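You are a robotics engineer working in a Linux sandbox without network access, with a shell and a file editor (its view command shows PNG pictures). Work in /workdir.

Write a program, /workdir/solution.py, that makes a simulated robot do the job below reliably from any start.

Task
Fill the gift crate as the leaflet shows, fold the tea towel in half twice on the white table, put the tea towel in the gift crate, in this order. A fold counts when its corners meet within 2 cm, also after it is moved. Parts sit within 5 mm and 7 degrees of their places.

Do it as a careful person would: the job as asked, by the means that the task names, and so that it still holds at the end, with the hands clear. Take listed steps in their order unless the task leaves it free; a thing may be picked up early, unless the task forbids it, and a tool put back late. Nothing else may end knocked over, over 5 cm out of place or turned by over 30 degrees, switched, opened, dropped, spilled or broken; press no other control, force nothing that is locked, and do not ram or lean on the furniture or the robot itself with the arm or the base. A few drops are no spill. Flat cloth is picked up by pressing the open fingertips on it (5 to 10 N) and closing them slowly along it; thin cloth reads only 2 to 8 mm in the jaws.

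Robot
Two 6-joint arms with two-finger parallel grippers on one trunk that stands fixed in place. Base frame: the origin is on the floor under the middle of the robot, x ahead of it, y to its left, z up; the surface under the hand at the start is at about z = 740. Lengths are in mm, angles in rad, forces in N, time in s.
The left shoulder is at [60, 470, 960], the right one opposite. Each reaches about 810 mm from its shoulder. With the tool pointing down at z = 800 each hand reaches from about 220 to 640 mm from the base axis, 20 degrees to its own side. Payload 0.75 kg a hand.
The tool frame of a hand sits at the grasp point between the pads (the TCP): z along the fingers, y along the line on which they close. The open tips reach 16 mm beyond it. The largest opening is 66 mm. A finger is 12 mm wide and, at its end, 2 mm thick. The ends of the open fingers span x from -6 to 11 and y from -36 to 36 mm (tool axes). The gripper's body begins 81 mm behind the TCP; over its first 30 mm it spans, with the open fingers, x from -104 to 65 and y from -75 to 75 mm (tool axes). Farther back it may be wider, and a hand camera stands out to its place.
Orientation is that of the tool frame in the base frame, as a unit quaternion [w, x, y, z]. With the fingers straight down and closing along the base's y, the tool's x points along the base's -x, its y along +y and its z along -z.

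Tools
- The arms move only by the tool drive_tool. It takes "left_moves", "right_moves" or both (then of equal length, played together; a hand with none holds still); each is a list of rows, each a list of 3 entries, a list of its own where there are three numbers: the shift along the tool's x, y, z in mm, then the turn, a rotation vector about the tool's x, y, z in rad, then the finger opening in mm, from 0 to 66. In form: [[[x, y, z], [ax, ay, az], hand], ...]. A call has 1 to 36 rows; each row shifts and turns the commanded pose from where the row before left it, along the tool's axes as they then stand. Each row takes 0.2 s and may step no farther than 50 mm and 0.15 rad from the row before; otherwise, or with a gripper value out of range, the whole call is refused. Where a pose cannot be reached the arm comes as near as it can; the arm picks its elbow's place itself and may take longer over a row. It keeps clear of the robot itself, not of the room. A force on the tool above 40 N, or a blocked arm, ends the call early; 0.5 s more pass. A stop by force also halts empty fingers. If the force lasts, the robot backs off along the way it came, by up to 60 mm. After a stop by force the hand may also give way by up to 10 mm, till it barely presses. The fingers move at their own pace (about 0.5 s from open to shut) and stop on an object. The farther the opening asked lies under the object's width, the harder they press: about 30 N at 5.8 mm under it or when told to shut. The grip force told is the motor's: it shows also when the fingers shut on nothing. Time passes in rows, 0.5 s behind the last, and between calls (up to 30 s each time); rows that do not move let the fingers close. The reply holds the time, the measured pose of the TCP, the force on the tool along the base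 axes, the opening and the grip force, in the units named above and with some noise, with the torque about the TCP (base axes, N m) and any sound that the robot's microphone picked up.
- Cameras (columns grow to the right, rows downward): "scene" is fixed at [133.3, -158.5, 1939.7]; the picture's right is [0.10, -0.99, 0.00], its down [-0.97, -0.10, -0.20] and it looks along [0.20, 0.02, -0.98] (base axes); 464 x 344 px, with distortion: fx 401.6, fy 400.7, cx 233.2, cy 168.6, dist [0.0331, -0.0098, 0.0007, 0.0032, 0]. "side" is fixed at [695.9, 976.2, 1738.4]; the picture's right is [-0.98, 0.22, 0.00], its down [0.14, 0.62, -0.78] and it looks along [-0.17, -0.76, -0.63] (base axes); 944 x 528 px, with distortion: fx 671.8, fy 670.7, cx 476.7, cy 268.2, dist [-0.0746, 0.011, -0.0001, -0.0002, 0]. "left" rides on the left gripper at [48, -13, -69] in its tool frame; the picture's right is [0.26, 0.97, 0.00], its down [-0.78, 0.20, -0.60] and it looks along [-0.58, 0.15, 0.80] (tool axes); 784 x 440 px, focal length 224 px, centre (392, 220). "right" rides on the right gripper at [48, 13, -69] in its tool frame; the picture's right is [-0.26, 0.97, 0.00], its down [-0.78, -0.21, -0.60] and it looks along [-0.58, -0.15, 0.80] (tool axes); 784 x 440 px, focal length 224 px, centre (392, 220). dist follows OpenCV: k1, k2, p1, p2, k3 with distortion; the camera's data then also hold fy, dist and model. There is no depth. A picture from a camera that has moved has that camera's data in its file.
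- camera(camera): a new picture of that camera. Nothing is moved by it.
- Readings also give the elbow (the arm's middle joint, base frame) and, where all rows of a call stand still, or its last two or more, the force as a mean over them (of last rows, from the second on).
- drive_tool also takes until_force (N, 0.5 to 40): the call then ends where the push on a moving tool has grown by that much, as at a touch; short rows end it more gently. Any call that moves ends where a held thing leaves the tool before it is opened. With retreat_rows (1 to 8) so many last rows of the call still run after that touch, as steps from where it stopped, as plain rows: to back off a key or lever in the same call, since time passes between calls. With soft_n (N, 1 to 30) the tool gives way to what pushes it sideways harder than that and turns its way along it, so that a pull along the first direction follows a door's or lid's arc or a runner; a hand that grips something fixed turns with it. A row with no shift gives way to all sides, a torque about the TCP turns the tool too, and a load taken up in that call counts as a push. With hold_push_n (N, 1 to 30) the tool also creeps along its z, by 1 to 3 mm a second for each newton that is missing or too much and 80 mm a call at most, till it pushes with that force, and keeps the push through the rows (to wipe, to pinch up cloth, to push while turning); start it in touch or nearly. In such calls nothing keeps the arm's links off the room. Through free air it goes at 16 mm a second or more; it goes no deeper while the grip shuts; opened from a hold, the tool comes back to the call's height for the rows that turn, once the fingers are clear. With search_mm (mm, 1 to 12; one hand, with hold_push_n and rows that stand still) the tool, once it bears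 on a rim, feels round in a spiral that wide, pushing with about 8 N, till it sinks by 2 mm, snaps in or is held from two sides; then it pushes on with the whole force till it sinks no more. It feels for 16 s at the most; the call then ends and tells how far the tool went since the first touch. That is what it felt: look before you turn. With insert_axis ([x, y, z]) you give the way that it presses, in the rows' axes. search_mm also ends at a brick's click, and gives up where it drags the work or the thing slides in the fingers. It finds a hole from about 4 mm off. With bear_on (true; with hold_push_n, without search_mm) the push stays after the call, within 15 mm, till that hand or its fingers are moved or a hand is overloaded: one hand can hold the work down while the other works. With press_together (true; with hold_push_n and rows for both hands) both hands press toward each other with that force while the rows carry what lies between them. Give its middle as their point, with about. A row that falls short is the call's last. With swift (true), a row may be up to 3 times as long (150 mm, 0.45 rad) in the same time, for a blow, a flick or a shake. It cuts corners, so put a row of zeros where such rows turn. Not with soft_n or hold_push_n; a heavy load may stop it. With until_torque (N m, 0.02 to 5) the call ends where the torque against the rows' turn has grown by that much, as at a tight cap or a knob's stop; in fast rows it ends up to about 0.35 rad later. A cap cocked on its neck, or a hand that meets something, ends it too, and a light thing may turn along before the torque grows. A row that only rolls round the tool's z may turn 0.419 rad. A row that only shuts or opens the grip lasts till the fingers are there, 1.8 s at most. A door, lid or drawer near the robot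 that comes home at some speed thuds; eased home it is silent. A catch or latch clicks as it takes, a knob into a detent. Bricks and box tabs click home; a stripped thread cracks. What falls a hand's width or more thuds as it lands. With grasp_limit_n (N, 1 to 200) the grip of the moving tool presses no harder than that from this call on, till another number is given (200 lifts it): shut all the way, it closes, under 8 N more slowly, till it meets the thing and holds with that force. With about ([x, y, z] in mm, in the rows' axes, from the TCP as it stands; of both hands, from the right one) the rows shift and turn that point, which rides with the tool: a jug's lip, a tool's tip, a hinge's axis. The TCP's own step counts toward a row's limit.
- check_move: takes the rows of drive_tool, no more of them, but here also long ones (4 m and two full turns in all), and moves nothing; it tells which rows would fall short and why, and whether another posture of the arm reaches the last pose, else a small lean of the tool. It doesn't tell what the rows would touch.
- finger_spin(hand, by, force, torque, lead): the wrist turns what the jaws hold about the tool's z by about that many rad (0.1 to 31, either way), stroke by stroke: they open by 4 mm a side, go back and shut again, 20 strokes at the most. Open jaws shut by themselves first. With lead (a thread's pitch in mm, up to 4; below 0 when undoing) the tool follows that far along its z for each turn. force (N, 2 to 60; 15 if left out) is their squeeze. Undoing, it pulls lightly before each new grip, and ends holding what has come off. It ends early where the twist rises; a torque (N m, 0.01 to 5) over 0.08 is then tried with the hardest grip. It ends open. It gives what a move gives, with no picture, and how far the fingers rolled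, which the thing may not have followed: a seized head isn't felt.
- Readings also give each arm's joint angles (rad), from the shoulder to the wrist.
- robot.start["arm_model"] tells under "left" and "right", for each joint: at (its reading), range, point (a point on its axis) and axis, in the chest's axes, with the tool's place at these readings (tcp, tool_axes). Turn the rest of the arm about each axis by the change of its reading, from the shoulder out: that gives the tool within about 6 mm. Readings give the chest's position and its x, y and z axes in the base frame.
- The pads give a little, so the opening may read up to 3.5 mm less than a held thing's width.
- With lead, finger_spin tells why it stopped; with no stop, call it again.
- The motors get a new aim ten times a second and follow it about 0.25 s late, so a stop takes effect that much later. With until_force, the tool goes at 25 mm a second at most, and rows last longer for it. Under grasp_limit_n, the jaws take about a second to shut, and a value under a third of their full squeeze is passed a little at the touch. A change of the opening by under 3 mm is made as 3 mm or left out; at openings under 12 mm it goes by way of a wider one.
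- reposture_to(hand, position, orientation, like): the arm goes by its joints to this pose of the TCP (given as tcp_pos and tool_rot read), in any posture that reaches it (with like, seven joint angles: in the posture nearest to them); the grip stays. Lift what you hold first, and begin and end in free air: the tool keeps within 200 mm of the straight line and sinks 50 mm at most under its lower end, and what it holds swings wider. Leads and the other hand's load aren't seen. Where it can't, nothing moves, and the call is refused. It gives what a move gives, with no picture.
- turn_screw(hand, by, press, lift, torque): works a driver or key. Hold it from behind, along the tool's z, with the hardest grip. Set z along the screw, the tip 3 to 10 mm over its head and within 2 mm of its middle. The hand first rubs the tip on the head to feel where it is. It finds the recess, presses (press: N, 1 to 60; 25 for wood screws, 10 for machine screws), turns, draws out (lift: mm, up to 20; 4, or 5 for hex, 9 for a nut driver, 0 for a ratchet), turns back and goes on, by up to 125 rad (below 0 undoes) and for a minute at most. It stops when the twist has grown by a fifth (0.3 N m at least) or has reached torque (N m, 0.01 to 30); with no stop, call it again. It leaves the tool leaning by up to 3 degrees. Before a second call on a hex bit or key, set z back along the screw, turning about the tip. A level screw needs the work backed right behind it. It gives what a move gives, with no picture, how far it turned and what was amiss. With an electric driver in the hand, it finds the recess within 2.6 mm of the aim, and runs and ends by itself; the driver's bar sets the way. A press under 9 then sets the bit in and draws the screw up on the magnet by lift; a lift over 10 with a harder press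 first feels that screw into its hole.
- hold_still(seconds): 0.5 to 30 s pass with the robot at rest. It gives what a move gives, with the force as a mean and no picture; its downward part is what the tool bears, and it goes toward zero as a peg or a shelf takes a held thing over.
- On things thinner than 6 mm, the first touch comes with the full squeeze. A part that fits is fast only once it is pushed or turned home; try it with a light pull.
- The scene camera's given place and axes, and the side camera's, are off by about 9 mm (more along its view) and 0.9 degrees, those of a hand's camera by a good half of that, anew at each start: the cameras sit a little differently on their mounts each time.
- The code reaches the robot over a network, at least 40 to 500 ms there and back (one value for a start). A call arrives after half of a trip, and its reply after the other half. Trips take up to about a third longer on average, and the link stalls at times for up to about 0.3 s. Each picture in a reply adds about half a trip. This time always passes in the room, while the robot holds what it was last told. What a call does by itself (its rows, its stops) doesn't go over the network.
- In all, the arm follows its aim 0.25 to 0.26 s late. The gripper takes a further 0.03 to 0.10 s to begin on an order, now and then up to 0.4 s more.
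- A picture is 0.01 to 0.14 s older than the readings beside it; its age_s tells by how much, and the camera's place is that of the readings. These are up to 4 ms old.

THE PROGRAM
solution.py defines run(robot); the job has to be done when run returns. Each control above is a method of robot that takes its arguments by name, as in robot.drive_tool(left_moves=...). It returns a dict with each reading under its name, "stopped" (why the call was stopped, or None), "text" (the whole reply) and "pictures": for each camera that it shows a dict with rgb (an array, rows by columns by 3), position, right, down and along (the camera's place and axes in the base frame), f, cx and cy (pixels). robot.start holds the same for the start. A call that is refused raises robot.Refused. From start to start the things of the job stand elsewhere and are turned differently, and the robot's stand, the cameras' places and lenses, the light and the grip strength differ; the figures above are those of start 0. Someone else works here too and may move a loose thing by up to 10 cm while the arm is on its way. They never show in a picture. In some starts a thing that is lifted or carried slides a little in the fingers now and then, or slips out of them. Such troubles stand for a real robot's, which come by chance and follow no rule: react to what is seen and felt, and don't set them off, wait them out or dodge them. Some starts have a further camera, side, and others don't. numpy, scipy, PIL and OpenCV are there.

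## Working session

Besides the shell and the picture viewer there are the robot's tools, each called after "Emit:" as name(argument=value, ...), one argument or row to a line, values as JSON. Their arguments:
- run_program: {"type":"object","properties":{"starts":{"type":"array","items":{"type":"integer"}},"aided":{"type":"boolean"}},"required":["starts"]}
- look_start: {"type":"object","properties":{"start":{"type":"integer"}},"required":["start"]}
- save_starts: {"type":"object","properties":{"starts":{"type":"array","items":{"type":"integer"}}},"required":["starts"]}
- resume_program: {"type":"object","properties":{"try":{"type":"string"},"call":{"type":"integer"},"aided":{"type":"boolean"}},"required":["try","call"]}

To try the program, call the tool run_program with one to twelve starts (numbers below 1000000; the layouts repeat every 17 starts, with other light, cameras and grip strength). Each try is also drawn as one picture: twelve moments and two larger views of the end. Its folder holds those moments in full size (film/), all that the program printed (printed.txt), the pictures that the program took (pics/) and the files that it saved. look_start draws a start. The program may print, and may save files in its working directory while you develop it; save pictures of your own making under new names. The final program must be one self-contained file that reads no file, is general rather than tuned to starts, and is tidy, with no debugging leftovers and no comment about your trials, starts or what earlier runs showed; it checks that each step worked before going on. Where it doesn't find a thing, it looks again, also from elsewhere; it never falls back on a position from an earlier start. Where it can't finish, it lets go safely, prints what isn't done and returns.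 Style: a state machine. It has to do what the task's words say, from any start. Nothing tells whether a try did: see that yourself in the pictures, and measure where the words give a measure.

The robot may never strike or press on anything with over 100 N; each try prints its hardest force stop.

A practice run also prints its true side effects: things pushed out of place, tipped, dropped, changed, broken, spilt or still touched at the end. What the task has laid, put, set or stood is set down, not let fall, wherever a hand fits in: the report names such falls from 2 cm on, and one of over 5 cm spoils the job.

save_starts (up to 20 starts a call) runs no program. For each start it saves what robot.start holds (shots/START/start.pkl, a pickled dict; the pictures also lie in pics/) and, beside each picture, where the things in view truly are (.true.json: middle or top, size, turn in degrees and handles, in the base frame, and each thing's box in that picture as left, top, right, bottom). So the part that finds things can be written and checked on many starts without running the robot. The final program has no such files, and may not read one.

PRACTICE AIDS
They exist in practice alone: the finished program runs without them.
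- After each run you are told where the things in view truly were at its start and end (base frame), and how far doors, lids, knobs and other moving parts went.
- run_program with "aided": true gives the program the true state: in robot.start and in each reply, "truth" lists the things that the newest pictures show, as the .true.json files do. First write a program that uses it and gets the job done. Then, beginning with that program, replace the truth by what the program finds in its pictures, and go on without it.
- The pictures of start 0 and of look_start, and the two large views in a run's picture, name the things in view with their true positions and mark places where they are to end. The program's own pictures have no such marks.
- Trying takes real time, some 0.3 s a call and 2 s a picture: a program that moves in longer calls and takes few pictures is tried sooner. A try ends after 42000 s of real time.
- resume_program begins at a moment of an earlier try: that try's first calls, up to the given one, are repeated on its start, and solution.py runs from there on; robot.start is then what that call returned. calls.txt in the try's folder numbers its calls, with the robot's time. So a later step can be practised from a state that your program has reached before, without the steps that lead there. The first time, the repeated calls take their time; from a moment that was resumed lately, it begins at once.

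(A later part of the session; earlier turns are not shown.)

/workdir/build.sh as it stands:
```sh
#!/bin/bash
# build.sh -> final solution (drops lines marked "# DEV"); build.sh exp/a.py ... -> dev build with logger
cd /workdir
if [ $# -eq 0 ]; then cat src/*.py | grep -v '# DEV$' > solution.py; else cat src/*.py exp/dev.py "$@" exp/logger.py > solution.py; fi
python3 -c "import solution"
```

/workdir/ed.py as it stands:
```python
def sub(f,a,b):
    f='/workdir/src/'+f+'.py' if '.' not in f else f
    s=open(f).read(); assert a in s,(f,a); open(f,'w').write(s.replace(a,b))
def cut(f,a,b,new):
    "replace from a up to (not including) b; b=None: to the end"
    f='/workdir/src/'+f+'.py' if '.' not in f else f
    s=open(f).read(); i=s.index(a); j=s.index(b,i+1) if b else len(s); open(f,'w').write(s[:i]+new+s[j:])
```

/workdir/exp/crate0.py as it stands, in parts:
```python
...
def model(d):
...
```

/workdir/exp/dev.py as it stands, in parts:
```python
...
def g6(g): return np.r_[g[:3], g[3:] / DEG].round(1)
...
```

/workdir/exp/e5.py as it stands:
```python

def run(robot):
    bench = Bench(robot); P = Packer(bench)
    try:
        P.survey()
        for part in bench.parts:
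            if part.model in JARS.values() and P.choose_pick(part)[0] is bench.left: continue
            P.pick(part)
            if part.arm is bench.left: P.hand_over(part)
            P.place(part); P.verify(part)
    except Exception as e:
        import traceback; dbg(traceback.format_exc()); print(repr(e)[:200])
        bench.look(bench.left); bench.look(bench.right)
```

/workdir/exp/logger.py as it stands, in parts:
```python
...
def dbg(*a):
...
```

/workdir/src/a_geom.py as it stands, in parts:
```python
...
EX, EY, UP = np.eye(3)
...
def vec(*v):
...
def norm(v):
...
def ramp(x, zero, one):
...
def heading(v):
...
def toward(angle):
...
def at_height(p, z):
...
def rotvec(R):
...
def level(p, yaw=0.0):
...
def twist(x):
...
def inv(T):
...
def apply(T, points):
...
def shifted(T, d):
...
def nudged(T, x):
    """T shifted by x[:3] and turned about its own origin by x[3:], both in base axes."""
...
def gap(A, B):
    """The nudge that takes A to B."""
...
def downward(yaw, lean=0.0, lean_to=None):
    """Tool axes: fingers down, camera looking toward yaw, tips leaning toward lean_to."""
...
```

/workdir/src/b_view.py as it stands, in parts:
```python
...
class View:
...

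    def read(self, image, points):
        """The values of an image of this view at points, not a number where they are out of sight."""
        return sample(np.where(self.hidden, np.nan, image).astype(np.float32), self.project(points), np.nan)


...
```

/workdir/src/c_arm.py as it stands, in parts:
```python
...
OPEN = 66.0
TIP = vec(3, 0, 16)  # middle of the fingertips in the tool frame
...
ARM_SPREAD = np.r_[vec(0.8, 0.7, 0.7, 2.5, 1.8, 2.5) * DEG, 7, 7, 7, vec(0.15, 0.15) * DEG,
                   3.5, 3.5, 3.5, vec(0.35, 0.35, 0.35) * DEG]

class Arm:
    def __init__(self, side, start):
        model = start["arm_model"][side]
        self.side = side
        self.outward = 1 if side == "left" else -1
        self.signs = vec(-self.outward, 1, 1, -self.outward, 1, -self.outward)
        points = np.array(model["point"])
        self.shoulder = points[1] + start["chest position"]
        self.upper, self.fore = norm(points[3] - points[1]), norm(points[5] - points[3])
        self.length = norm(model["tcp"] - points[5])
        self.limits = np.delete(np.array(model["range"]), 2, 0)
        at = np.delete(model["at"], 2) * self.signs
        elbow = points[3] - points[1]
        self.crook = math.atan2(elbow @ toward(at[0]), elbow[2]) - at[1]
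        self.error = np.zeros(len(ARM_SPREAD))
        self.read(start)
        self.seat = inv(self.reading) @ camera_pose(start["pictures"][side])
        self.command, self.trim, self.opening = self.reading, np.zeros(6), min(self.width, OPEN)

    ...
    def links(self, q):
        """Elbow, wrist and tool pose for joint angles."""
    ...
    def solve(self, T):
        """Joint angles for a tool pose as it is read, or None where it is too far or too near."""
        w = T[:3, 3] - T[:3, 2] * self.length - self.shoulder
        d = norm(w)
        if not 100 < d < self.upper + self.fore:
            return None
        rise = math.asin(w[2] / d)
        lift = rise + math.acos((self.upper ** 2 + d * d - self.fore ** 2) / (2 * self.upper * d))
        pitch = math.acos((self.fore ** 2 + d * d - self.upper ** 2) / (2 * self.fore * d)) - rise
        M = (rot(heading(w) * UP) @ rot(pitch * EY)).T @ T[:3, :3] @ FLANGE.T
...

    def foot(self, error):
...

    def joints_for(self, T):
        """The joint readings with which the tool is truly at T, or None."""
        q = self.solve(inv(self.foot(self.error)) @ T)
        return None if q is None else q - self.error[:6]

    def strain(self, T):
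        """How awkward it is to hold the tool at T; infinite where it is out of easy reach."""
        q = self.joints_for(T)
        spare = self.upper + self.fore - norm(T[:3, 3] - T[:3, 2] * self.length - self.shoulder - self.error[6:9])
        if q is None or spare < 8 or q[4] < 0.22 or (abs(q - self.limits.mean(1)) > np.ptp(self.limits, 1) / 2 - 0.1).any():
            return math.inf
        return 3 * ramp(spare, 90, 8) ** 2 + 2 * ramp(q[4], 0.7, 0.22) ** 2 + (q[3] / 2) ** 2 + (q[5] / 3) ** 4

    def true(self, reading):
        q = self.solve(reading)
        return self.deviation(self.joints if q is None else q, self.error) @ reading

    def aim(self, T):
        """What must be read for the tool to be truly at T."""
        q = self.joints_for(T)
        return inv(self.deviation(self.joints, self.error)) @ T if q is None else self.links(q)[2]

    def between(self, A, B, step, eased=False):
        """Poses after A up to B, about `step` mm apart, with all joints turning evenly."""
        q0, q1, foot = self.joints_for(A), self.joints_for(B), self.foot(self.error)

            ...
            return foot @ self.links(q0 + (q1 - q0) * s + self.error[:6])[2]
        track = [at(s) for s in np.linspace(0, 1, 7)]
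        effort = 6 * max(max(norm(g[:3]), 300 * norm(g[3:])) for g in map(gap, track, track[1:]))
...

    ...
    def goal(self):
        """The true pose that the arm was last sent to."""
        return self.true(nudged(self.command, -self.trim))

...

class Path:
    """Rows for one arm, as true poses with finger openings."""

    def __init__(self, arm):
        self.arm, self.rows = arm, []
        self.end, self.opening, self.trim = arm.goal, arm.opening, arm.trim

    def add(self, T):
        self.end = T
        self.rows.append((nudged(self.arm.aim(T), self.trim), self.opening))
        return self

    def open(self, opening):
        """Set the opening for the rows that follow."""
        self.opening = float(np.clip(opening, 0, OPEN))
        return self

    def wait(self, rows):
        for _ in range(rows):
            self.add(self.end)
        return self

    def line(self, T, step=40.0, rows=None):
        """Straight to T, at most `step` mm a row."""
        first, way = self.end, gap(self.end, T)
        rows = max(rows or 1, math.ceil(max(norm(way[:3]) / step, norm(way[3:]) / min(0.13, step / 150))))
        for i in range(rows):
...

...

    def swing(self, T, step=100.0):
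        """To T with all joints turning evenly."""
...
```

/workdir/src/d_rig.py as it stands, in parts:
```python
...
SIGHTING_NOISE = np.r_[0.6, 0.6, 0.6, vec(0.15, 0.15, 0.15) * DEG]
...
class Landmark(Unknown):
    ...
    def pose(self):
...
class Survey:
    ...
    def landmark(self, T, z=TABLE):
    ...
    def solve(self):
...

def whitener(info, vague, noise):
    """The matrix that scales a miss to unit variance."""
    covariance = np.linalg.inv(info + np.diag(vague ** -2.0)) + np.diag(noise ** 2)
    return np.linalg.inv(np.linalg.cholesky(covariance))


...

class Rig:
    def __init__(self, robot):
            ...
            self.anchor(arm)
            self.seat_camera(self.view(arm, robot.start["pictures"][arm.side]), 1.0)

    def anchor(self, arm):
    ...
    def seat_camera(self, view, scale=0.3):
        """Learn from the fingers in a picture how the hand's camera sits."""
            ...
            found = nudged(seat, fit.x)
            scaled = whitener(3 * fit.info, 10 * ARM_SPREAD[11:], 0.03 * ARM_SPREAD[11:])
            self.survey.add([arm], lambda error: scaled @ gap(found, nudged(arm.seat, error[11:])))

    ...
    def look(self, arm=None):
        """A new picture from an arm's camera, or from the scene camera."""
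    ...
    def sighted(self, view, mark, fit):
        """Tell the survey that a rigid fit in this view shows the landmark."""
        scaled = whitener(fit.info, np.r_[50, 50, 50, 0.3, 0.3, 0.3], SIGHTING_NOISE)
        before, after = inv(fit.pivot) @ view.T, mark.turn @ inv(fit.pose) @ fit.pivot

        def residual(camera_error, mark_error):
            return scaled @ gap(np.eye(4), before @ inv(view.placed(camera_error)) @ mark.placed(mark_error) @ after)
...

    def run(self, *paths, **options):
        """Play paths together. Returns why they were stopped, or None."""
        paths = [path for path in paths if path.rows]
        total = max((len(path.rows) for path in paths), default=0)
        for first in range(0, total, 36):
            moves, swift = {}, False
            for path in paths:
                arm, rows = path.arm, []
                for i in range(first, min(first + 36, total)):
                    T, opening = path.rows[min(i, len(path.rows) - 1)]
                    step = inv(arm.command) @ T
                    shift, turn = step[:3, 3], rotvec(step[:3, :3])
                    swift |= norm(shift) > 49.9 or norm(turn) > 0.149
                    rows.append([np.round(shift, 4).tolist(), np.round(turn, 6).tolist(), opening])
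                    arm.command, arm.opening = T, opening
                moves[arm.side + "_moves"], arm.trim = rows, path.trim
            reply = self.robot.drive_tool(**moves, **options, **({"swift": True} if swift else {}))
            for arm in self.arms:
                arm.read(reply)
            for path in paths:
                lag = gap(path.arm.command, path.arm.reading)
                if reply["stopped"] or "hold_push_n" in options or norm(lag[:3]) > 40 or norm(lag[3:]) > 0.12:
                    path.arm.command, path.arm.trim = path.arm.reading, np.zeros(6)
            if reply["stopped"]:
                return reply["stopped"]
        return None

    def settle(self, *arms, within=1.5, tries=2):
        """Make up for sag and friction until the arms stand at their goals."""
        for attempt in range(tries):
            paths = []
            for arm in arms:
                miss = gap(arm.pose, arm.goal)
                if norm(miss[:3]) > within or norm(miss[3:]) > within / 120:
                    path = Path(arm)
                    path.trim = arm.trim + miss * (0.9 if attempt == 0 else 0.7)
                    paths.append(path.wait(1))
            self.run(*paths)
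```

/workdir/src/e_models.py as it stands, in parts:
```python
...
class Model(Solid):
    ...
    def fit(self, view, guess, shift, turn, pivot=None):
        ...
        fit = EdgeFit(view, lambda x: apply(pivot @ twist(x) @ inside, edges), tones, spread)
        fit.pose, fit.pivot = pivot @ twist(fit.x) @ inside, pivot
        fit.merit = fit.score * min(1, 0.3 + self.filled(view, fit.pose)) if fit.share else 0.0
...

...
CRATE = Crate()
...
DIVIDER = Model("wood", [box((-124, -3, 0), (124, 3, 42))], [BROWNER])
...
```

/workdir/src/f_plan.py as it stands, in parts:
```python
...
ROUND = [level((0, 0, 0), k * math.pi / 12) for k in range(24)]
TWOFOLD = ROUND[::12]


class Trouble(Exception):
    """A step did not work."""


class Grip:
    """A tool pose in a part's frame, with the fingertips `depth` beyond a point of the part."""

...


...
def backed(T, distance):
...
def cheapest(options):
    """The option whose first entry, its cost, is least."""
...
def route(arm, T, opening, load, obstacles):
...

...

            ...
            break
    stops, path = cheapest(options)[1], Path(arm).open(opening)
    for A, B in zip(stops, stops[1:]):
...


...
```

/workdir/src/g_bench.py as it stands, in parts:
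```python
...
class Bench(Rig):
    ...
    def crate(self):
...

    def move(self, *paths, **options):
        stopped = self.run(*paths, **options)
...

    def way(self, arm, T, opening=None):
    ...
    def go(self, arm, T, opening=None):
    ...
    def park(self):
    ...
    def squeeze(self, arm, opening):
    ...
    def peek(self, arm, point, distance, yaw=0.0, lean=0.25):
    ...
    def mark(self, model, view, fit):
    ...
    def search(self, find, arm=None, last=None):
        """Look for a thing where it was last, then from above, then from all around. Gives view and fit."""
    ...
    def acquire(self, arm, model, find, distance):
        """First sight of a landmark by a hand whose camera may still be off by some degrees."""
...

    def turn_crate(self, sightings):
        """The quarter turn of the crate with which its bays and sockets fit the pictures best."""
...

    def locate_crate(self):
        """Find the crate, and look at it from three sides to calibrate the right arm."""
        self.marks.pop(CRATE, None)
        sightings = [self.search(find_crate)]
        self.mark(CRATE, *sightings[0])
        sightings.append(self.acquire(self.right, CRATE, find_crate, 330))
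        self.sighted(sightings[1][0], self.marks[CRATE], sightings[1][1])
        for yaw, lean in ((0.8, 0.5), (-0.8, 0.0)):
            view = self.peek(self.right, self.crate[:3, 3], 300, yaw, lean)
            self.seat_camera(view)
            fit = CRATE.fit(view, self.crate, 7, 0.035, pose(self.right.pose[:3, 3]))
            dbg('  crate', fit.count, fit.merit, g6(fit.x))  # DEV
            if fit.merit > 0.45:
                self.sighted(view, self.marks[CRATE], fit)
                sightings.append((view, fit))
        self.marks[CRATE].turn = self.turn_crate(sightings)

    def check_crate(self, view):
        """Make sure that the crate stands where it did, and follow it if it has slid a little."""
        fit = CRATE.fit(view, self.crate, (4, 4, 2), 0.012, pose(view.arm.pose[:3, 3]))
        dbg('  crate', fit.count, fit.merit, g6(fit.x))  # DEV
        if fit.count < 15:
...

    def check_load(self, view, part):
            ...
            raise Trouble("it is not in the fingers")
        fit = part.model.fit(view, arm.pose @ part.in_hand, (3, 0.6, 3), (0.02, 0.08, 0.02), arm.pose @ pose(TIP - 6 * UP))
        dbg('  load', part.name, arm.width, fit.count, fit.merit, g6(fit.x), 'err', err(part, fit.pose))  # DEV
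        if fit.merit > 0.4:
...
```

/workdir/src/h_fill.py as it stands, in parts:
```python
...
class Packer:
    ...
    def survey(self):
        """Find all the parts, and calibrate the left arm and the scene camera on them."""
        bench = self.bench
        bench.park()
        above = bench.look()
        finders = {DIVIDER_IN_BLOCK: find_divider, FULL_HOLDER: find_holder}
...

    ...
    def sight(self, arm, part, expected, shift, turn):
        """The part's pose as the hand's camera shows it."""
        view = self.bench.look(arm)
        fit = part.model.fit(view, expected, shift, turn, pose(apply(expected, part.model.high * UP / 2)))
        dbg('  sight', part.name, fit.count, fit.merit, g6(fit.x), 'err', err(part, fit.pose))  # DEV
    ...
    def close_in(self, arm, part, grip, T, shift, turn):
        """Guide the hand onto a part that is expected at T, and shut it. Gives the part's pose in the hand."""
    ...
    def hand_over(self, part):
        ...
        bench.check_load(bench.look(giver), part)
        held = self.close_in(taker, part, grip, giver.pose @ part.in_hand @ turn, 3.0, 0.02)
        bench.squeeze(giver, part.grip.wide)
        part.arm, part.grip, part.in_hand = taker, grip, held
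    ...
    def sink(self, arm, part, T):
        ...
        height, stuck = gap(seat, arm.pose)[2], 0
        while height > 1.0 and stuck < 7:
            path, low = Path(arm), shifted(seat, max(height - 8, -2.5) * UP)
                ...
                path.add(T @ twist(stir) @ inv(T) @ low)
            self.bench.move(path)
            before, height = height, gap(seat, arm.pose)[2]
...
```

```bash
cd /workdir && cat > exp/e6.py <<'E'

def run(robot):
    rig = Rig(robot); out = []
    def jm(Q, ds):
        ps = []
        for a, q in zip(rig.arms, Q):
            p = Path(a); p.rows = [(a.links(q + d)[2], 66.0) for d in ds]; ps.append(p)
        rig.run(*ps)
        lag = [1000 * (q + ds[-1] - a.joints) for a, q in zip(rig.arms, Q)]
        lag2 = [1000 * (q + ds[-1] - a.solve(a.reading)) for a, q in zip(rig.arms, Q)]
        out.append((Q, ds[-1], lag, [a.force for a in rig.arms]))
        dbg(ds[-1] * 1000, lag[0].round(1), lag[1].round(1), abs(lag2[1] - lag[1]).max(), rig.right.force)
    for k, (r, z, lean, yaw) in enumerate(((400, 950, 0.2, 0), (250, 950, 0, 1), (660, 1000, 0.7, 0), (500, 900, 0.6, 1.2))):
        Ts = [pose(at_height(a.shoulder + toward(0.35 * a.outward) * r, z), downward(0.35 * a.outward + yaw, lean)) for a in rig.arms]
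        rig.run(*[Path(a).swing(T) for a, T in zip(rig.arms, Ts)])
        Q = [a.solve(a.command) for a in rig.arms]; dbg('pose', r, Q[1])
        jm(Q, [.015, .03, .04, .045]); jm(Q, [.02, .01, .005, 0])
        if k == 0:
            jm(Q, [0]); jm(Q, [0] * 10); jm(Q, [-.002]); jm(Q, [-.004])
            for d in (.004, .012, .016, .02, .024): jm(Q, [d])
            jm(Q, [0, -.03, -.06]); jm(Q, [-.03, 0, .03]); jm(Q, [-.03, .025, -.02, .016, -.013, .011, -.009, .006, 0])
    _pk.dump(out, open('fr.pkl', 'wb'))
E
./build.sh exp/e6.py
```

```text
(no output)
```

Emit:
run_program(
  starts=[2,7,11],
)

```text
start 2: the program ran to its end; ended at 34 s after 24 calls; force stops 0; side effects: none; picture: runs/008_start2/film.png
truly, at the start (base frame, mm): gift crate middle [435.0, -332.0, 760.0], turned -92.0 degrees; crate divider middle [410.0, 299.0, 767.0], turned 166.0 degrees; rhubarb sauce jar middle [612.0, -161.0, 768.0], turned -90.0 degrees; chia jam jar middle [381.0, -137.0, 768.0], turned 86.0 degrees; maple syrup jar middle [727.0, -328.0, 768.0], turned -139.0 degrees; chutney jar middle [628.0, -305.0, 768.0], turned 34.0 degrees; jam spoon middle [595.0, 250.0, 804.0], turned -78.0 degrees; syrup dipper middle [607.0, 195.0, 800.0], turned -78.0 degrees; tea towel middle [454.0, 45.0, 759.0], its own corners [[575.0, 42.0, 741.0], [488.0, 91.0, 741.0], [310.0, -2.0, 742.0], [419.0, 27.0, 758.0]], 20% lying open; white table top [580.0, -50.0, 740.0], turned 90.0 degrees; gift crate top [405.0, -331.0, 746.0], turned 88.0 degrees; slotted block middle [410.0, 299.0, 749.0], turned -104.0 degrees
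truly, at the end (base frame, mm): gift crate middle [435.0, -332.0, 760.0], turned -92.0 degrees; crate divider middle [410.0, 299.0, 767.0], turned 166.0 degrees; rhubarb sauce jar middle [612.0, -161.0, 768.0], turned -90.0 degrees; chia jam jar middle [381.0, -137.0, 768.0], turned 86.0 degrees; maple syrup jar middle [727.0, -328.0, 768.0], turned -139.0 degrees; chutney jar middle [628.0, -305.0, 768.0], turned 34.0 degrees; jam spoon middle [595.0, 250.0, 804.0], turned -78.0 degrees; syrup dipper middle [607.0, 195.0, 800.0], turned -78.0 degrees; tea towel middle [454.0, 45.0, 759.0], its own corners [[575.0, 42.0, 741.0], [488.0, 91.0, 741.0], [310.0, -2.0, 742.0], [419.0, 27.0, 758.0]], 20% lying open; white table top [580.0, -50.0, 740.0], turned 90.0 degrees; gift crate top [405.0, -331.0, 746.0], turned 88.0 degrees; slotted block middle [410.0, 299.0, 749.0], turned -104.0 degrees; door lever middle [922.0, 562.0, 1021.0], turned to -0.0 degrees (shut 0.0, open 40.0); spoon holder middle [601.0, 223.0, 760.0], turned -78.0 degrees
truly, parts that move: door lever turns from 0 (shut) to 40 (open) degrees: -0 at the start, -0 to -0 on the way, -0 at the end; door turns from 0 (shut) to 100 (open) degrees: 0 at the start, 0 to 0 on the way, 0 at the end
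began 15:06:35
ended 15:07:15 real 40 cpu 1 sim 33.9

start 7: the program ran to its end; ended at 34 s after 24 calls; force stops 0; side effects: none; picture: runs/008_start7/film.png
truly, at the start (base frame, mm): gift crate middle [444.0, -220.0, 760.0], turned -6.0 degrees; crate divider middle [461.0, 216.0, 767.0], turned -171.0 degrees; rhubarb sauce jar middle [719.0, -279.0, 768.0], turned 163.0 degrees; chia jam jar middle [432.0, -439.0, 768.0], turned 117.0 degrees; maple syrup jar middle [667.0, -420.0, 768.0], turned 120.0 degrees; chutney jar middle [631.0, -338.0, 768.0], turned -93.0 degrees; jam spoon middle [619.0, 352.0, 804.0], turned -76.0 degrees; syrup dipper middle [633.0, 298.0, 800.0], turned -76.0 degrees; tea towel middle [434.0, 32.0, 760.0], its own corners [[557.0, 34.0, 741.0], [475.0, 75.0, 741.0], [309.0, -28.0, 741.0], [418.0, 63.0, 786.0]], 19% lying open; white table top [580.0, -50.0, 740.0], turned 90.0 degrees; gift crate top [440.0, -250.0, 746.0], turned 174.0 degrees; slotted block middle [461.0, 216.0, 749.0], turned -81.0 degrees; gift crate leaflet middle [709.0, -4.0, 873.0], turned -90.0 degrees
truly, at the end (base frame, mm): gift crate middle [444.0, -220.0, 760.0], turned -6.0 degrees; crate divider middle [461.0, 216.0, 767.0], turned -171.0 degrees; rhubarb sauce jar middle [719.0, -279.0, 768.0], turned 163.0 degrees; chia jam jar middle [432.0, -439.0, 768.0], turned 117.0 degrees; maple syrup jar middle [667.0, -420.0, 768.0], turned 120.0 degrees; chutney jar middle [631.0, -338.0, 768.0], turned -93.0 degrees; jam spoon middle [619.0, 352.0, 804.0], turned -76.0 degrees; syrup dipper middle [633.0, 298.0, 800.0], turned -76.0 degrees; tea towel middle [434.0, 32.0, 760.0], its own corners [[557.0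, 34.0, 741.0], [475.0, 75.0, 741.0], [309.0, -28.0, 741.0], [418.0, 63.0, 786.0]], 19% lying open; white table top [580.0, -50.0, 740.0], turned 90.0 degrees; gift crate top [440.0, -250.0, 746.0], turned 174.0 degrees; spoon holder middle [626.0, 325.0, 760.0], turned -76.0 degrees; door lever middle [922.0, 561.0, 1021.0], turned to -0.0 degrees (shut 0.0, open 40.0); slotted block middle [461.0, 216.0, 749.0], turned -81.0 degrees
truly, parts that move: door lever turns from 0 (shut) to 40 (open) degrees: -0 at the start, -0 to -0 on the way, -0 at the end; door turns from 0 (shut) to 100 (open) degrees: 0 at the start, 0 to 0 on the way, 0 at the end
began 15:06:35
ended 15:07:15 real 40 cpu 1 sim 33.8

start 11: the program ran to its end; ended at 43 s after 24 calls; force stops 0; side effects: none; picture: runs/008_start11/film.png
truly, at the start (base frame, mm): gift crate middle [416.0, -197.0, 760.0], turned 88.0 degrees; crate divider middle [433.0, 356.0, 767.0], turned 173.0 degrees; rhubarb sauce jar middle [614.0, -245.0, 768.0], turned -117.0 degrees; chia jam jar middle [710.0, -309.0, 768.0], turned 8.0 degrees; maple syrup jar middle [606.0, -352.0, 768.0], turned -138.0 degrees; chutney jar middle [626.0, 107.0, 768.0], turned -39.0 degrees; jam spoon middle [628.0, 311.0, 804.0], turned -89.0 degrees; syrup dipper middle [629.0, 255.0, 800.0], turned -89.0 degrees; tea towel middle [423.0, 128.0, 759.0], its own corners [[544.0, 137.0, 741.0], [464.0, 177.0, 741.0], [285.0, 76.0, 743.0], [392.0, 123.0, 767.0]], 19% lying open; white table top [580.0, 0.0, 740.0], turned 90.0 degrees; gift crate top [446.0, -198.0, 746.0], turned -92.0 degrees; slotted block middle [433.0, 356.0, 749.0], turned -97.0 degrees
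truly, at the end (base frame, mm): gift crate middle [416.0, -197.0, 760.0], turned 88.0 degrees; crate divider middle [433.0, 356.0, 767.0], turned 173.0 degrees; rhubarb sauce jar middle [614.0, -245.0, 768.0], turned -117.0 degrees; chia jam jar middle [710.0, -309.0, 768.0], turned 8.0 degrees; maple syrup jar middle [606.0, -352.0, 768.0], turned -138.0 degrees; chutney jar middle [626.0, 107.0, 768.0], turned -39.0 degrees; jam spoon middle [628.0, 311.0, 804.0], turned -89.0 degrees; syrup dipper middle [629.0, 255.0, 800.0], turned -89.0 degrees; tea towel middle [423.0, 128.0, 759.0], its own corners [[544.0, 137.0, 741.0], [464.0, 177.0, 741.0], [285.0, 76.0, 743.0], [392.0, 123.0, 767.0]], 19% lying open; white table top [580.0, 0.0, 740.0], turned 90.0 degrees; gift crate top [446.0, -198.0, 746.0], turned -92.0 degrees; slotted block middle [433.0, 356.0, 749.0], turned -97.0 degrees; spoon holder middle [628.0, 283.0, 760.0], turned -89.0 degrees; door lever middle [922.0, 611.0, 1021.0], turned to -0.0 degrees (shut 0.0, open 40.0)
truly, parts that move: door lever turns from 0 (shut) to 40 (open) degrees: -0 at the start, -0 to -0 on the way, -0 at the end; door turns from 0 (shut) to 100 (open) degrees: 0 at the start, 0 to 0 on the way, 0 at the end
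began 15:06:37
ended 15:07:25 real 48 cpu 1 sim 42.6
```

```bash
cd /workdir && cat runs/008_start2/dbg.txt | sed 's/  */ /g'; for s in 7 11; do sed -n '1,3p;13,24p' runs/008_start$s/dbg.txt | sed 's/  */ /g'; done
```

```text
[1 3s] pose 400 [-0.35 0.07 1.87 -0. 1. 0. ]
[2 4s] 45.0 [ -5. -9.6 0.9 33. 10.3 -20. ] [ 4. 3.9 1.4 -16. 1.3 10. ] 2.03 [1. 0. 1.2]
[3 6s] 0 [-10. -27.6 -13.1 26. 3.3 -21. ] [ 3. -19.1 -15.6 -26. -3.7 9. ] 2.26 [ 1.6 0. -2. ]
[4 6s] 0 [-10. -27.6 -13.1 26. 5.3 -21. ] [ 3. -19.1 -15.6 -26. -3.7 9. ] 2.93 [ 1.6 -0.8 -2.8]
[5 9s] 0 [-10. -26.6 -11.1 28. 5.3 -21. ] [ 4. -19.1 -13.6 -26. -3.7 9. ] 2.47 [ 0.5 -1. -2.2]
[6 10s] -2.0 [-10. -28.6 -10.1 26. 1.3 -19. ] [ 2. -19.1 -11.6 -21. -5.7 8. ] 2.3 [-0.5 -0.4 -2.1]
[7 11s] -4.0 [-10. -28.6 -12.1 27. 1.3 -21. ] [ -0. -19.1 -12.6 -21. 1.3 8. ] 1.72 [ 2.4 -0.8 -1.5]
[8 12s] 4.0 [ -4. -20.6 -4.1 30. 7.3 -13. ] [ 7. -11.1 -4.6 -19. 9.3 16. ] 2.41 [ 3.6 -2.1 0.2]
[9 12s] 12.0 [ -3. -12.6 -1.1 29. 10.3 -18. ] [ 4. -2.1 0.4 -14. 5.3 7. ] 1.87 [2.1 0.1 0.6]
[10 13s] 16.0 [ -1. -8.6 -2.1 26. 3.3 -14. ] [ 6. 0.9 0.4 -17. 0.3 9. ] 3.74 [-0.3 0.3 0.8]
[11 14s] 20.0 [ -4. -4.6 -0.1 30. 7.3 -17. ] [ 7. 2.9 -0.6 -20. 2.3 11. ] 2.03 [ 0.4 -0.1 0.9]
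[12 15s] 24.0 [ -1. -2.6 -5.1 29. 6.3 -14. ] [ 4. 1.9 1.4 -18. 3.3 10. ] 1.73 [0.3 0.8 1.7]
[13 16s] -60.0 [-10. -26.6 -10.1 26. -7.7 -20. ] [ 7. -14.1 -17.6 -27. -7.7 13. ] 1.39 [ 0.3 -0.3 -2.1]
[14 17s] 30.0 [ -4. -6.6 4.9 30. 3.3 -12. ] [ 6. 5.9 -4.6 -15. 7.3 18. ] 1.87 [ 0.1 -0.1 0.8]
[15 20s] 0 [ -4. -12.6 -13.1 26. 3.3 -17. ] [ 3. -7.1 -11.6 -17. 3.3 7. ] 4.6 [-2.8 -0.4 -1.3]
[16 21s] pose 250 [-0.35 -0.28 2.25 -0. 1.18 -1. ]
[17 23s] 45.0 [ -5. -1.1 -6.2 28. 14.9 -18. ] [ 0. 1.4 3.4 -11. 4.8 7. ] 1.69 [-0.6 -1. 1.3]
[18 24s] 0 [-15. -25.1 -15.2 23. 4.9 -23. ] [ 6. -12.6 -15.6 -21. 2.8 7. ] 1.63 [ 0. -0.3 -2.7]
[19 26s] pose 660 [-0.35 0.66 0.93 0. 0.85 0. ]
[20 28s] 45.0 [-1. -9.4 -4.4 29. 4.4 -9. ] [ 6. 0.3 -1.3 -14. 3.7 7. ] 2.04 [-1.9 -0.9 2. ]
[21 29s] 0 [ -8. -41.4 -14.4 26. -3.6 -14. ] [ 1. -30.7 -18.3 -21. 0.7 0. ] 3.1 [ 1. -0.7 -2.2]
[22 31s] pose 500 [-0.58 0.51 1.49 0.66 1.13 -1.72]
[23 32s] 45.0 [ 1.8 -1.5 1. 25.8 15.9 -5.8] [ -1.2 -1. -5.5 -14.3 6.9 10.3] 1.62 [0.4 0.1 1.9]
[24 34s] 0 [ -6.2 -32.5 -9. 22.8 10.9 -10.8] [ -3.2 -29. -20.5 -21.3 1.9 8.3] 1.97 [ 0.9 -0.3 -1.4]
[1 2s] pose 400 [-0.35 0.07 1.87 0. 1. 0. ]
[2 4s] 45.0 [ -6. 8.3 -12.5 26. 8.8 -16. ] [ 6. -2.3 5.5 -18. 1.4 14. ] 1.21 [-0.7 0.8 0.5]
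[3 6s] 0 [ -8. -12.7 -22.5 23. -3.2 -19. ] [ 3. -21.3 -9.5 -21. -3.6 12. ] 0.9 [ 2. -0.1 -1.2]
[13 16s] -60.0 [-15. -16.7 -26.5 22. 3.8 -22. ] [ 9. -16.3 -21.5 -27. -2.6 19. ] 1.96 [ 0.8 -0.7 -1.8]
[14 17s] 30.0 [ -4. -4.7 2.5 25. 10.8 -10. ] [ -2. 3.7 4.5 -10. 0.4 0. ] 0.89 [ 1.7 -0.2 2.1]
[15 20s] 0 [-11. -5.7 -11.5 23. -1.2 -21. ] [ 8. -12.3 -9.5 -17. -5.6 14. ] 1.18 [-0.9 0.7 -2.2]
[16 21s] pose 250 [-0.35 -0.28 2.25 -0. 1.18 -1. ]
[17 23s] 45.0 [ -1. 0.9 1.4 24. 5.4 -11. ] [ 6. 3.2 0.5 -9. 6.9 14. ] 1.56 [ 1.2 -0.5 2.1]
[18 24s] 0 [-10. -11.1 -15.6 19. -3.6 -16. ] [ 3. -8.8 -13.5 -17. -2.1 11. ] 1.71 [ 0.4 0.2 -1.7]
[19 26s] pose 660 [-0.35 0.66 0.93 -0. 0.85 0. ]
[20 28s] 45.0 [-1. -3.3 -1.2 24. 2.1 -4. ] [ 4. 4.1 -5.5 -14. 2. 3. ] 3.32 [ 0.3 -0.3 1.4]
[21 29s] 0 [-11. -27.3 -32.2 26. 4.1 -16. ] [ -1. -32.9 -16.5 -16. -6. 2. ] 2.95 [ 0.7 0.1 -2.6]
[22 31s] pose 500 [-0.58 0.51 1.49 0.66 1.13 -1.72]
[23 32s] 45.0 [ 0.8 6.3 -5.3 28.6 12.2 -8.5] [ 4. -3.4 5.7 -7.3 -2.1 3.4] 1.08 [0.4 0.6 1.4]
[24 34s] 0 [ -4.2 -27.7 -9.3 23.6 0.2 -10.5] [ 1. -29.4 -9.3 -14.3 -7.1 1.4] 4.14 [ 2.7 -0.7 -1.8]
[1 2s] pose 400 [-0.35 0.07 1.87 0. 1. -0. ]
[2 4s] 45.0 [ 4. 6.8 5.5 -2. -0.6 5. ] [-0. 6.7 -1.7 -7. 3.6 8. ] 2.14 [ 0.1 -0.7 1.5]
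[3 6s] 0 [ -1. -17.2 -6.5 -3. -5.6 -0. ] [ 3. -21.3 -11.7 -23. -5.4 10. ] 1.6 [ 1. -0.5 -2. ]
[13 20s] -60.0 [ 6. -18.2 -1.5 -4. -9.6 3. ] [ 5. -26.3 -12.7 -25. 3.6 12. ] 2.94 [ 0.6 0.3 -1.7]
[14 22s] 30.0 [ 6. 3.8 7.5 -3. 5.4 11. ] [ 3. 0.7 -2.7 -12. 9.6 13. ] 3.88 [0.5 0.2 1. ]
[15 24s] 0 [ -1. -10.2 2.5 -5. -10.6 -3. ] [ -3. -14.3 0.3 -16. -1.4 3. ] 0.56 [-1.6 0.6 -1.3]
[16 26s] pose 250 [-0.35 -0.28 2.25 0. 1.18 -1. ]
[17 28s] 45.0 [ 4. 13.3 3.4 0. 2.9 0. ] [ 2. 6.2 3.3 -11. 3.1 10. ] 1.05 [ 1.3 -0.6 0.9]
[18 30s] 0 [ -3. -6.7 -11.6 -9. 2.9 -2. ] [ 1. -12.8 -8.7 -12. -6.9 2. ] 1.23 [ 1.4 -0.1 -0.8]
[19 33s] pose 660 [-0.35 0.66 0.93 0. 0.85 -0. ]
[20 35s] 45.0 [ 2. 2.1 5.8 0. -9.3 -0. ] [ 6. -1.8 5.2 -13. -6.9 7. ] 2.63 [-0.5 0.5 0.8]
[21 37s] 0 [ -1. -28.9 -4.2 -10. -6.3 -0. ] [ 4. -39.8 2.2 -23. -16.9 5. ] 1.32 [ 1.6 -0.8 -1.7]
[22 39s] pose 500 [-0.58 0.51 1.49 0.66 1.13 -1.72]
[23 41s] 45.0 [ 3.9 6.8 1.6 -2.3 2.9 5.3] [-1.2 -0.3 -3.6 -7.3 5.2 8.5] 1.93 [ 1.1 -0.1 1.6]
[24 43s] 0 [ -6.1 -24.2 -6.4 -3.3 -1.1 -10.7] [ -4.2 -24.3 -22.6 -12.3 0.2 0.5] 2.95 [-0.2 -0.3 -2.7]
```

```bash
cd /workdir && python3 - <<'E'
from ed import *
cut('c_arm','        self.command, self.trim, self.opening =','    def read','''        self.opening = min(self.width, OPEN)
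        self.rest()

    def rest(self):
        """Take it that the arm is told to stay where it is."""
        self.command, self.aim = self.reading, self.solve(self.reading)
        self.trim, self.play = np.zeros(6), np.zeros(6)

''')
cut('c_arm','        """Joint angles for a tool pose as it is read','        lift = rise','''        """Joint angles for a tool pose as it is read, or for the nearest one in reach."""
        w = T[:3, 3] - T[:3, 2] * self.length - self.shoulder
        d, rise = min(max(norm(w), 100), self.upper + self.fore - 1), math.asin(w[2] / norm(w))
''')
cut('c_arm','    def joints_for','        track = [at(s)','''    def joints_for(self, T):
        """The joint readings with which the tool is truly at T."""
        return self.solve(inv(self.foot(self.error)) @ T) - self.error[:6]

    def pose_at(self, q):
        return self.foot(self.error) @ self.links(q + self.error[:6])[2]

    def strain(self, T):
        """How awkward it is to hold the tool at T; infinite where it is out of easy reach."""
        spare = self.upper + self.fore - norm(T[:3, 3] - T[:3, 2] * self.length - self.shoulder - self.error[6:9])
        if not 8 < spare < 470:
            return math.inf
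        q = self.joints_for(T)
        if q[4] < 0.22 or (q < self.limits[:, 0] + 0.1).any() or (q > self.limits[:, 1] - 0.1).any():
            return math.inf
        return 3 * ramp(spare, 90, 8) ** 2 + 2 * ramp(q[4], 0.7, 0.22) ** 2 + (q[3] / 2) ** 2 + (q[5] / 3) ** 4

    def between(self, A, B, step, eased=False):
        """Poses after A up to B, about `step` mm apart, with the joints turning evenly and no hump on the way."""
        q0, q1 = self.joints_for(A), self.joints_for(B)

        def at(s):
            T = self.pose_at(q0 + (q1 - q0) * s)
            return shifted(T, (A[2, 3] + (B[2, 3] - A[2, 3]) * s - T[2, 3]) * UP)
''')
sub('c_arm','return self.true(nudged(self.command, -self.trim))','return self.pose_at(self.aim)')
cut('c_arm','class Path:','    def open','''class Path:
    """Rows for one arm, given as true poses. Each joint is led by as much as its friction holds it back."""

    def __init__(self, arm):
        self.arm, self.rows = arm, []
        self.end, self.opening = arm.goal, arm.opening
        self.trim, self.play, self.wanted = arm.trim, arm.play, arm.aim + arm.trim

    def add(self, T):
        arm = self.arm
        aim = arm.joints_for(T)
        self.play = np.clip(self.play + (aim + self.trim - self.wanted) / 0.0008, -1, 1)
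        self.end, self.wanted = T, aim + self.trim
        stretch = norm((T[:3, 3] - 100 * T[:3, 2] - arm.shoulder)[:2]) / 500
        lead = self.play * (FRICTION + stretch * STRETCH_FRICTION) - stretch * STRETCH_SAG
        self.rows.append((arm.links(self.wanted + lead)[2], self.opening, aim, self.trim, self.play))
        return self

    def correct(self, gain=1.0, height=True):
        """Make up for what the arm stands off its goal; with height false, only sideways."""
        arm = self.arm
        goal = arm.goal if height else pose(at_height(arm.goal[:3, 3], arm.pose[2, 3]), arm.goal[:3, :3])
        self.trim = np.clip(self.trim + gain * (arm.joints_for(goal) - arm.joints_for(arm.pose)), -0.05, 0.05)
        return self

''')
sub('c_arm','''class Arm:''','''# How far each joint trails its command, and what a stretched arm adds to that.
FRICTION = vec(2.2, 3.5, 5.8, 3.0, 3.0, 1.8) / 1000
STRETCH_FRICTION = vec(0, 8.5, 0, 0, 0, 0) / 1000
STRETCH_SAG = vec(0, 11, 6, 0, 0, 0) / 1000


class Arm:''')
sub('c_arm','''DEG]


# How far each joint''','''DEG]
# How far each joint''')
cut('d_rig','    def run(self',None,'''    def run(self, *paths, **options):
        """Play paths together. Returns why they were stopped, or None."""
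        paths = [path for path in paths if path.rows]
        total = max((len(path.rows) for path in paths), default=0)
        for first in range(0, total, 36):
            moves, swift = {}, False
            for path in paths:
                arm, rows = path.arm, []
                for i in range(first, min(first + 36, total)):
                    before = arm.command
                    arm.command, arm.opening, arm.aim, arm.trim, arm.play = path.rows[min(i, len(path.rows) - 1)]
                    step = inv(before) @ arm.command
                    shift, turn = step[:3, 3], rotvec(step[:3, :3])
                    swift |= norm(shift) > 49.9 or norm(turn) > 0.149
                    rows.append([np.round(shift, 4).tolist(), np.round(turn, 6).tolist(), arm.opening])
                moves[arm.side + "_moves"] = rows
            reply = self.robot.drive_tool(**moves, **options, **({"swift": True} if swift else {}))
            for arm in self.arms:
                arm.read(reply)
            if reply["stopped"]:
                dbg('STOP', reply["stopped"])  # DEV
                for path in paths:
                    path.arm.rest()
                return reply["stopped"]
        return None

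    def align(self, arm):
        """Send the arm to where it is by an absolute pose, so that its commanded pose is known."""
        x, y, z, w = Rotation.from_matrix(arm.reading[:3, :3]).as_quat()
        like = np.insert(arm.joints * arm.signs, 2, 0)
        reply = self.robot.reposture_to(hand=arm.side, position=arm.reading[:3, 3].tolist(),
                                        orientation=[w, x, y, z], like=like.tolist())
        arm.rest()
        arm.read(reply)

    def settle(self, *arms, within=1.5, tries=2):
        """Make up for sag and friction until the arms stand at their goals."""
        for _ in range(tries):
            dbg('   off', *[g6(gap(arm.goal, arm.pose)) for arm in arms])  # DEV
            astray = [arm for arm in arms if norm(gap(arm.pose, arm.goal) * (1, 1, 0.5, 50, 50, 100)) > within]
            if not astray:
                return
            self.move(*(Path(arm).correct().wait(1) for arm in astray))

    def move(self, *paths, **options):
        stopped = self.run(*paths, **options)
        if stopped:
            raise Trouble(stopped)
''')
sub('d_rig','''            self.seat_camera(self.view(arm, robot.start["pictures"][arm.side]), 1.0)
''','''            self.seat_camera(self.view(arm, robot.start["pictures"][arm.side]), 1.0)
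''')
sub('d_rig','''class Rig:''','''class Trouble(Exception):
    """A step did not work."""


class Rig:''')
cut('f_plan','class Trouble','class Grip','')
cut('g_bench','    def move(self','    def way','')
cut('d_rig','def whitener','\n\n# ----','''def whitener(info, vague, noise):
    """The matrix that scales a miss to unit variance; the rows of `noise` are further errors of a fit."""
    covariance = np.linalg.inv(info + np.diag(vague ** -2.0)) + noise.T @ noise
    return np.linalg.inv(np.linalg.cholesky(covariance))
''')
sub('d_rig','0.03 * ARM_SPREAD[11:])','np.diag(0.03 * ARM_SPREAD[11:]))')
cut('d_rig','        scaled = whitener(fit.info, np.r_[50','        def residual','''        blur = np.r_[(fit.pose[:3, 3] - view.eye) * 0.8 / fit.size, 0, 0, 0]
        scaled = whitener(fit.info, np.r_[50, 50, 50, 0.3, 0.3, 0.3], np.vstack([np.diag(SIGHTING_NOISE), blur]))
        quarters = round(heading((inv(mark.first) @ fit.pose)[:3, 0]) / (math.pi / 2))
        before, after = inv(fit.pivot) @ view.T, level((0, 0, 0), quarters * math.pi / 2) @ inv(fit.pose) @ fit.pivot

''')
sub('e_models','fit.pose, fit.pivot = pivot @ twist(fit.x) @ inside, pivot','fit.pose, fit.pivot, fit.size = pivot @ twist(fit.x) @ inside, pivot, (self.high - self.low).max()')
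cut('g_bench','    def turn_crate','    def check_crate','''    def locate_crate(self):
        """Find the crate and which way it faces, and calibrate the right arm on it."""
        def weigh(view, fit):
            pivot = None if view.arm is None else pose(view.arm.pose[:3, 3])
            fits = [CRATE.fit(view, fit.pose @ turn, 2, 0.008, pivot) for turn in QUARTERS]
            best = max(fits, key=lambda fit: fit.merit)
            dbg('  crate', fit.count, [round(f.merit, 2) for f in fits], g6(fit.x))  # DEV
            if best.merit > 0.5:
                self.sighted(view, self.marks[CRATE], best)
            return np.array([fit.merit for fit in fits])
        self.marks.pop(CRATE, None)
        view, fit = self.search(find_crate)
        self.marks[CRATE] = self.survey.landmark(fit.pose)
        merits = weigh(view, fit) + weigh(*self.acquire(self.right, CRATE, find_crate, 330))
        for distance, yaw, lean in ((280, 0.7, 0.5), (250, 1.6, 0.1), (250, -0.6, -0.1), (220, -1.5, 0.5)):
            view = self.peek(self.right, self.crate[:3, 3], distance, yaw, lean)
            self.seat_camera(view)
            merits += weigh(view, CRATE.fit(view, self.crate, 7, 0.035, pose(self.right.pose[:3, 3])))
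        self.marks[CRATE].turn = QUARTERS[merits.argmax()]

''')
sub('f_plan','TWOFOLD = ROUND[::12]','QUARTERS, TWOFOLD = ROUND[::6], ROUND[::12]')
sub('f_plan','''    stops, path = cheapest(options)[1]''','''    dbg('  route', arm.side, round(enough), [round(-o[0]) for o in options]) if len(options) > 1 else 0  # DEV
    stops, path = cheapest(options)[1]''')
sub('h_fill','''        bench.park()
        above = bench.look()''','''        for arm in bench.arms:
            bench.align(arm)
        bench.park()
        above = bench.look()''')
cut('h_fill','        held = self.close_in(taker','        bench.squeeze(giver','''        T = giver.pose @ part.in_hand @ turn
        if part.model is DIVIDER:
            free_end = -np.sign(apply(inv(T), giver.pose[:3, 3])[0]) * 115 * EX
            bench.go(taker, backed(T @ pose(free_end) @ grip.tool, 65), OPEN)
            T = self.sight(taker, part, T, 4.0, 0.02)
        held = self.close_in(taker, part, grip, T, vec(0.5 if part.model is DIVIDER else 4, 4, 3), 0.02)
''')
sub('h_fill',"pose(apply(expected, part.model.high * UP / 2)))","expected @ pose(part.model.high * UP / 2))")
cut('h_fill','        while height > 1.0','            self.bench.move(path)','''        while height > 1.0 and stuck < 10:
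            press = 5 if height > part.entry - 8 else 14
            low = shifted(seat, max(height - press, -2.5) * UP)
            path = Path(arm).correct(0.8, height=False).line(low, press / 3)
            for i in range(1, 25 if stuck > 1 else 0):
                phase, size = i * math.pi / 12, 0.4 * stuck
                stir = size * vec(1.5 * math.sin(phase), math.sin(4 * phase), 0, 0, 0, 0.006 * math.sin(3 * phase))
                path.add(T @ twist(stir) @ inv(T) @ low)
''')
sub('g_bench',"(3, 0.6, 3), (0.02, 0.08, 0.02), arm.pose","(3, 0.6, 3), (0.02, 0.08, 0.02), arm.pose")
cut('g_bench','        fit = part.model.fit(view, arm.pose @ part.in_hand',"        dbg('  load'",'''        expected = arm.pose @ part.in_hand
        if part.model is DIVIDER:
            fit = DIVIDER.fit(view, expected, (0.1, 0.6, 1.5), 0.015, pose(apply(arm.pose, TIP), expected[:3, :3]))
        else:
            fit = part.model.fit(view, expected, (3, 0.6, 3), (0.02, 0.08, 0.02), arm.pose @ pose(TIP - 6 * UP))
''')
E
./build.sh exp/e5.py
```

```text
(no output)
```

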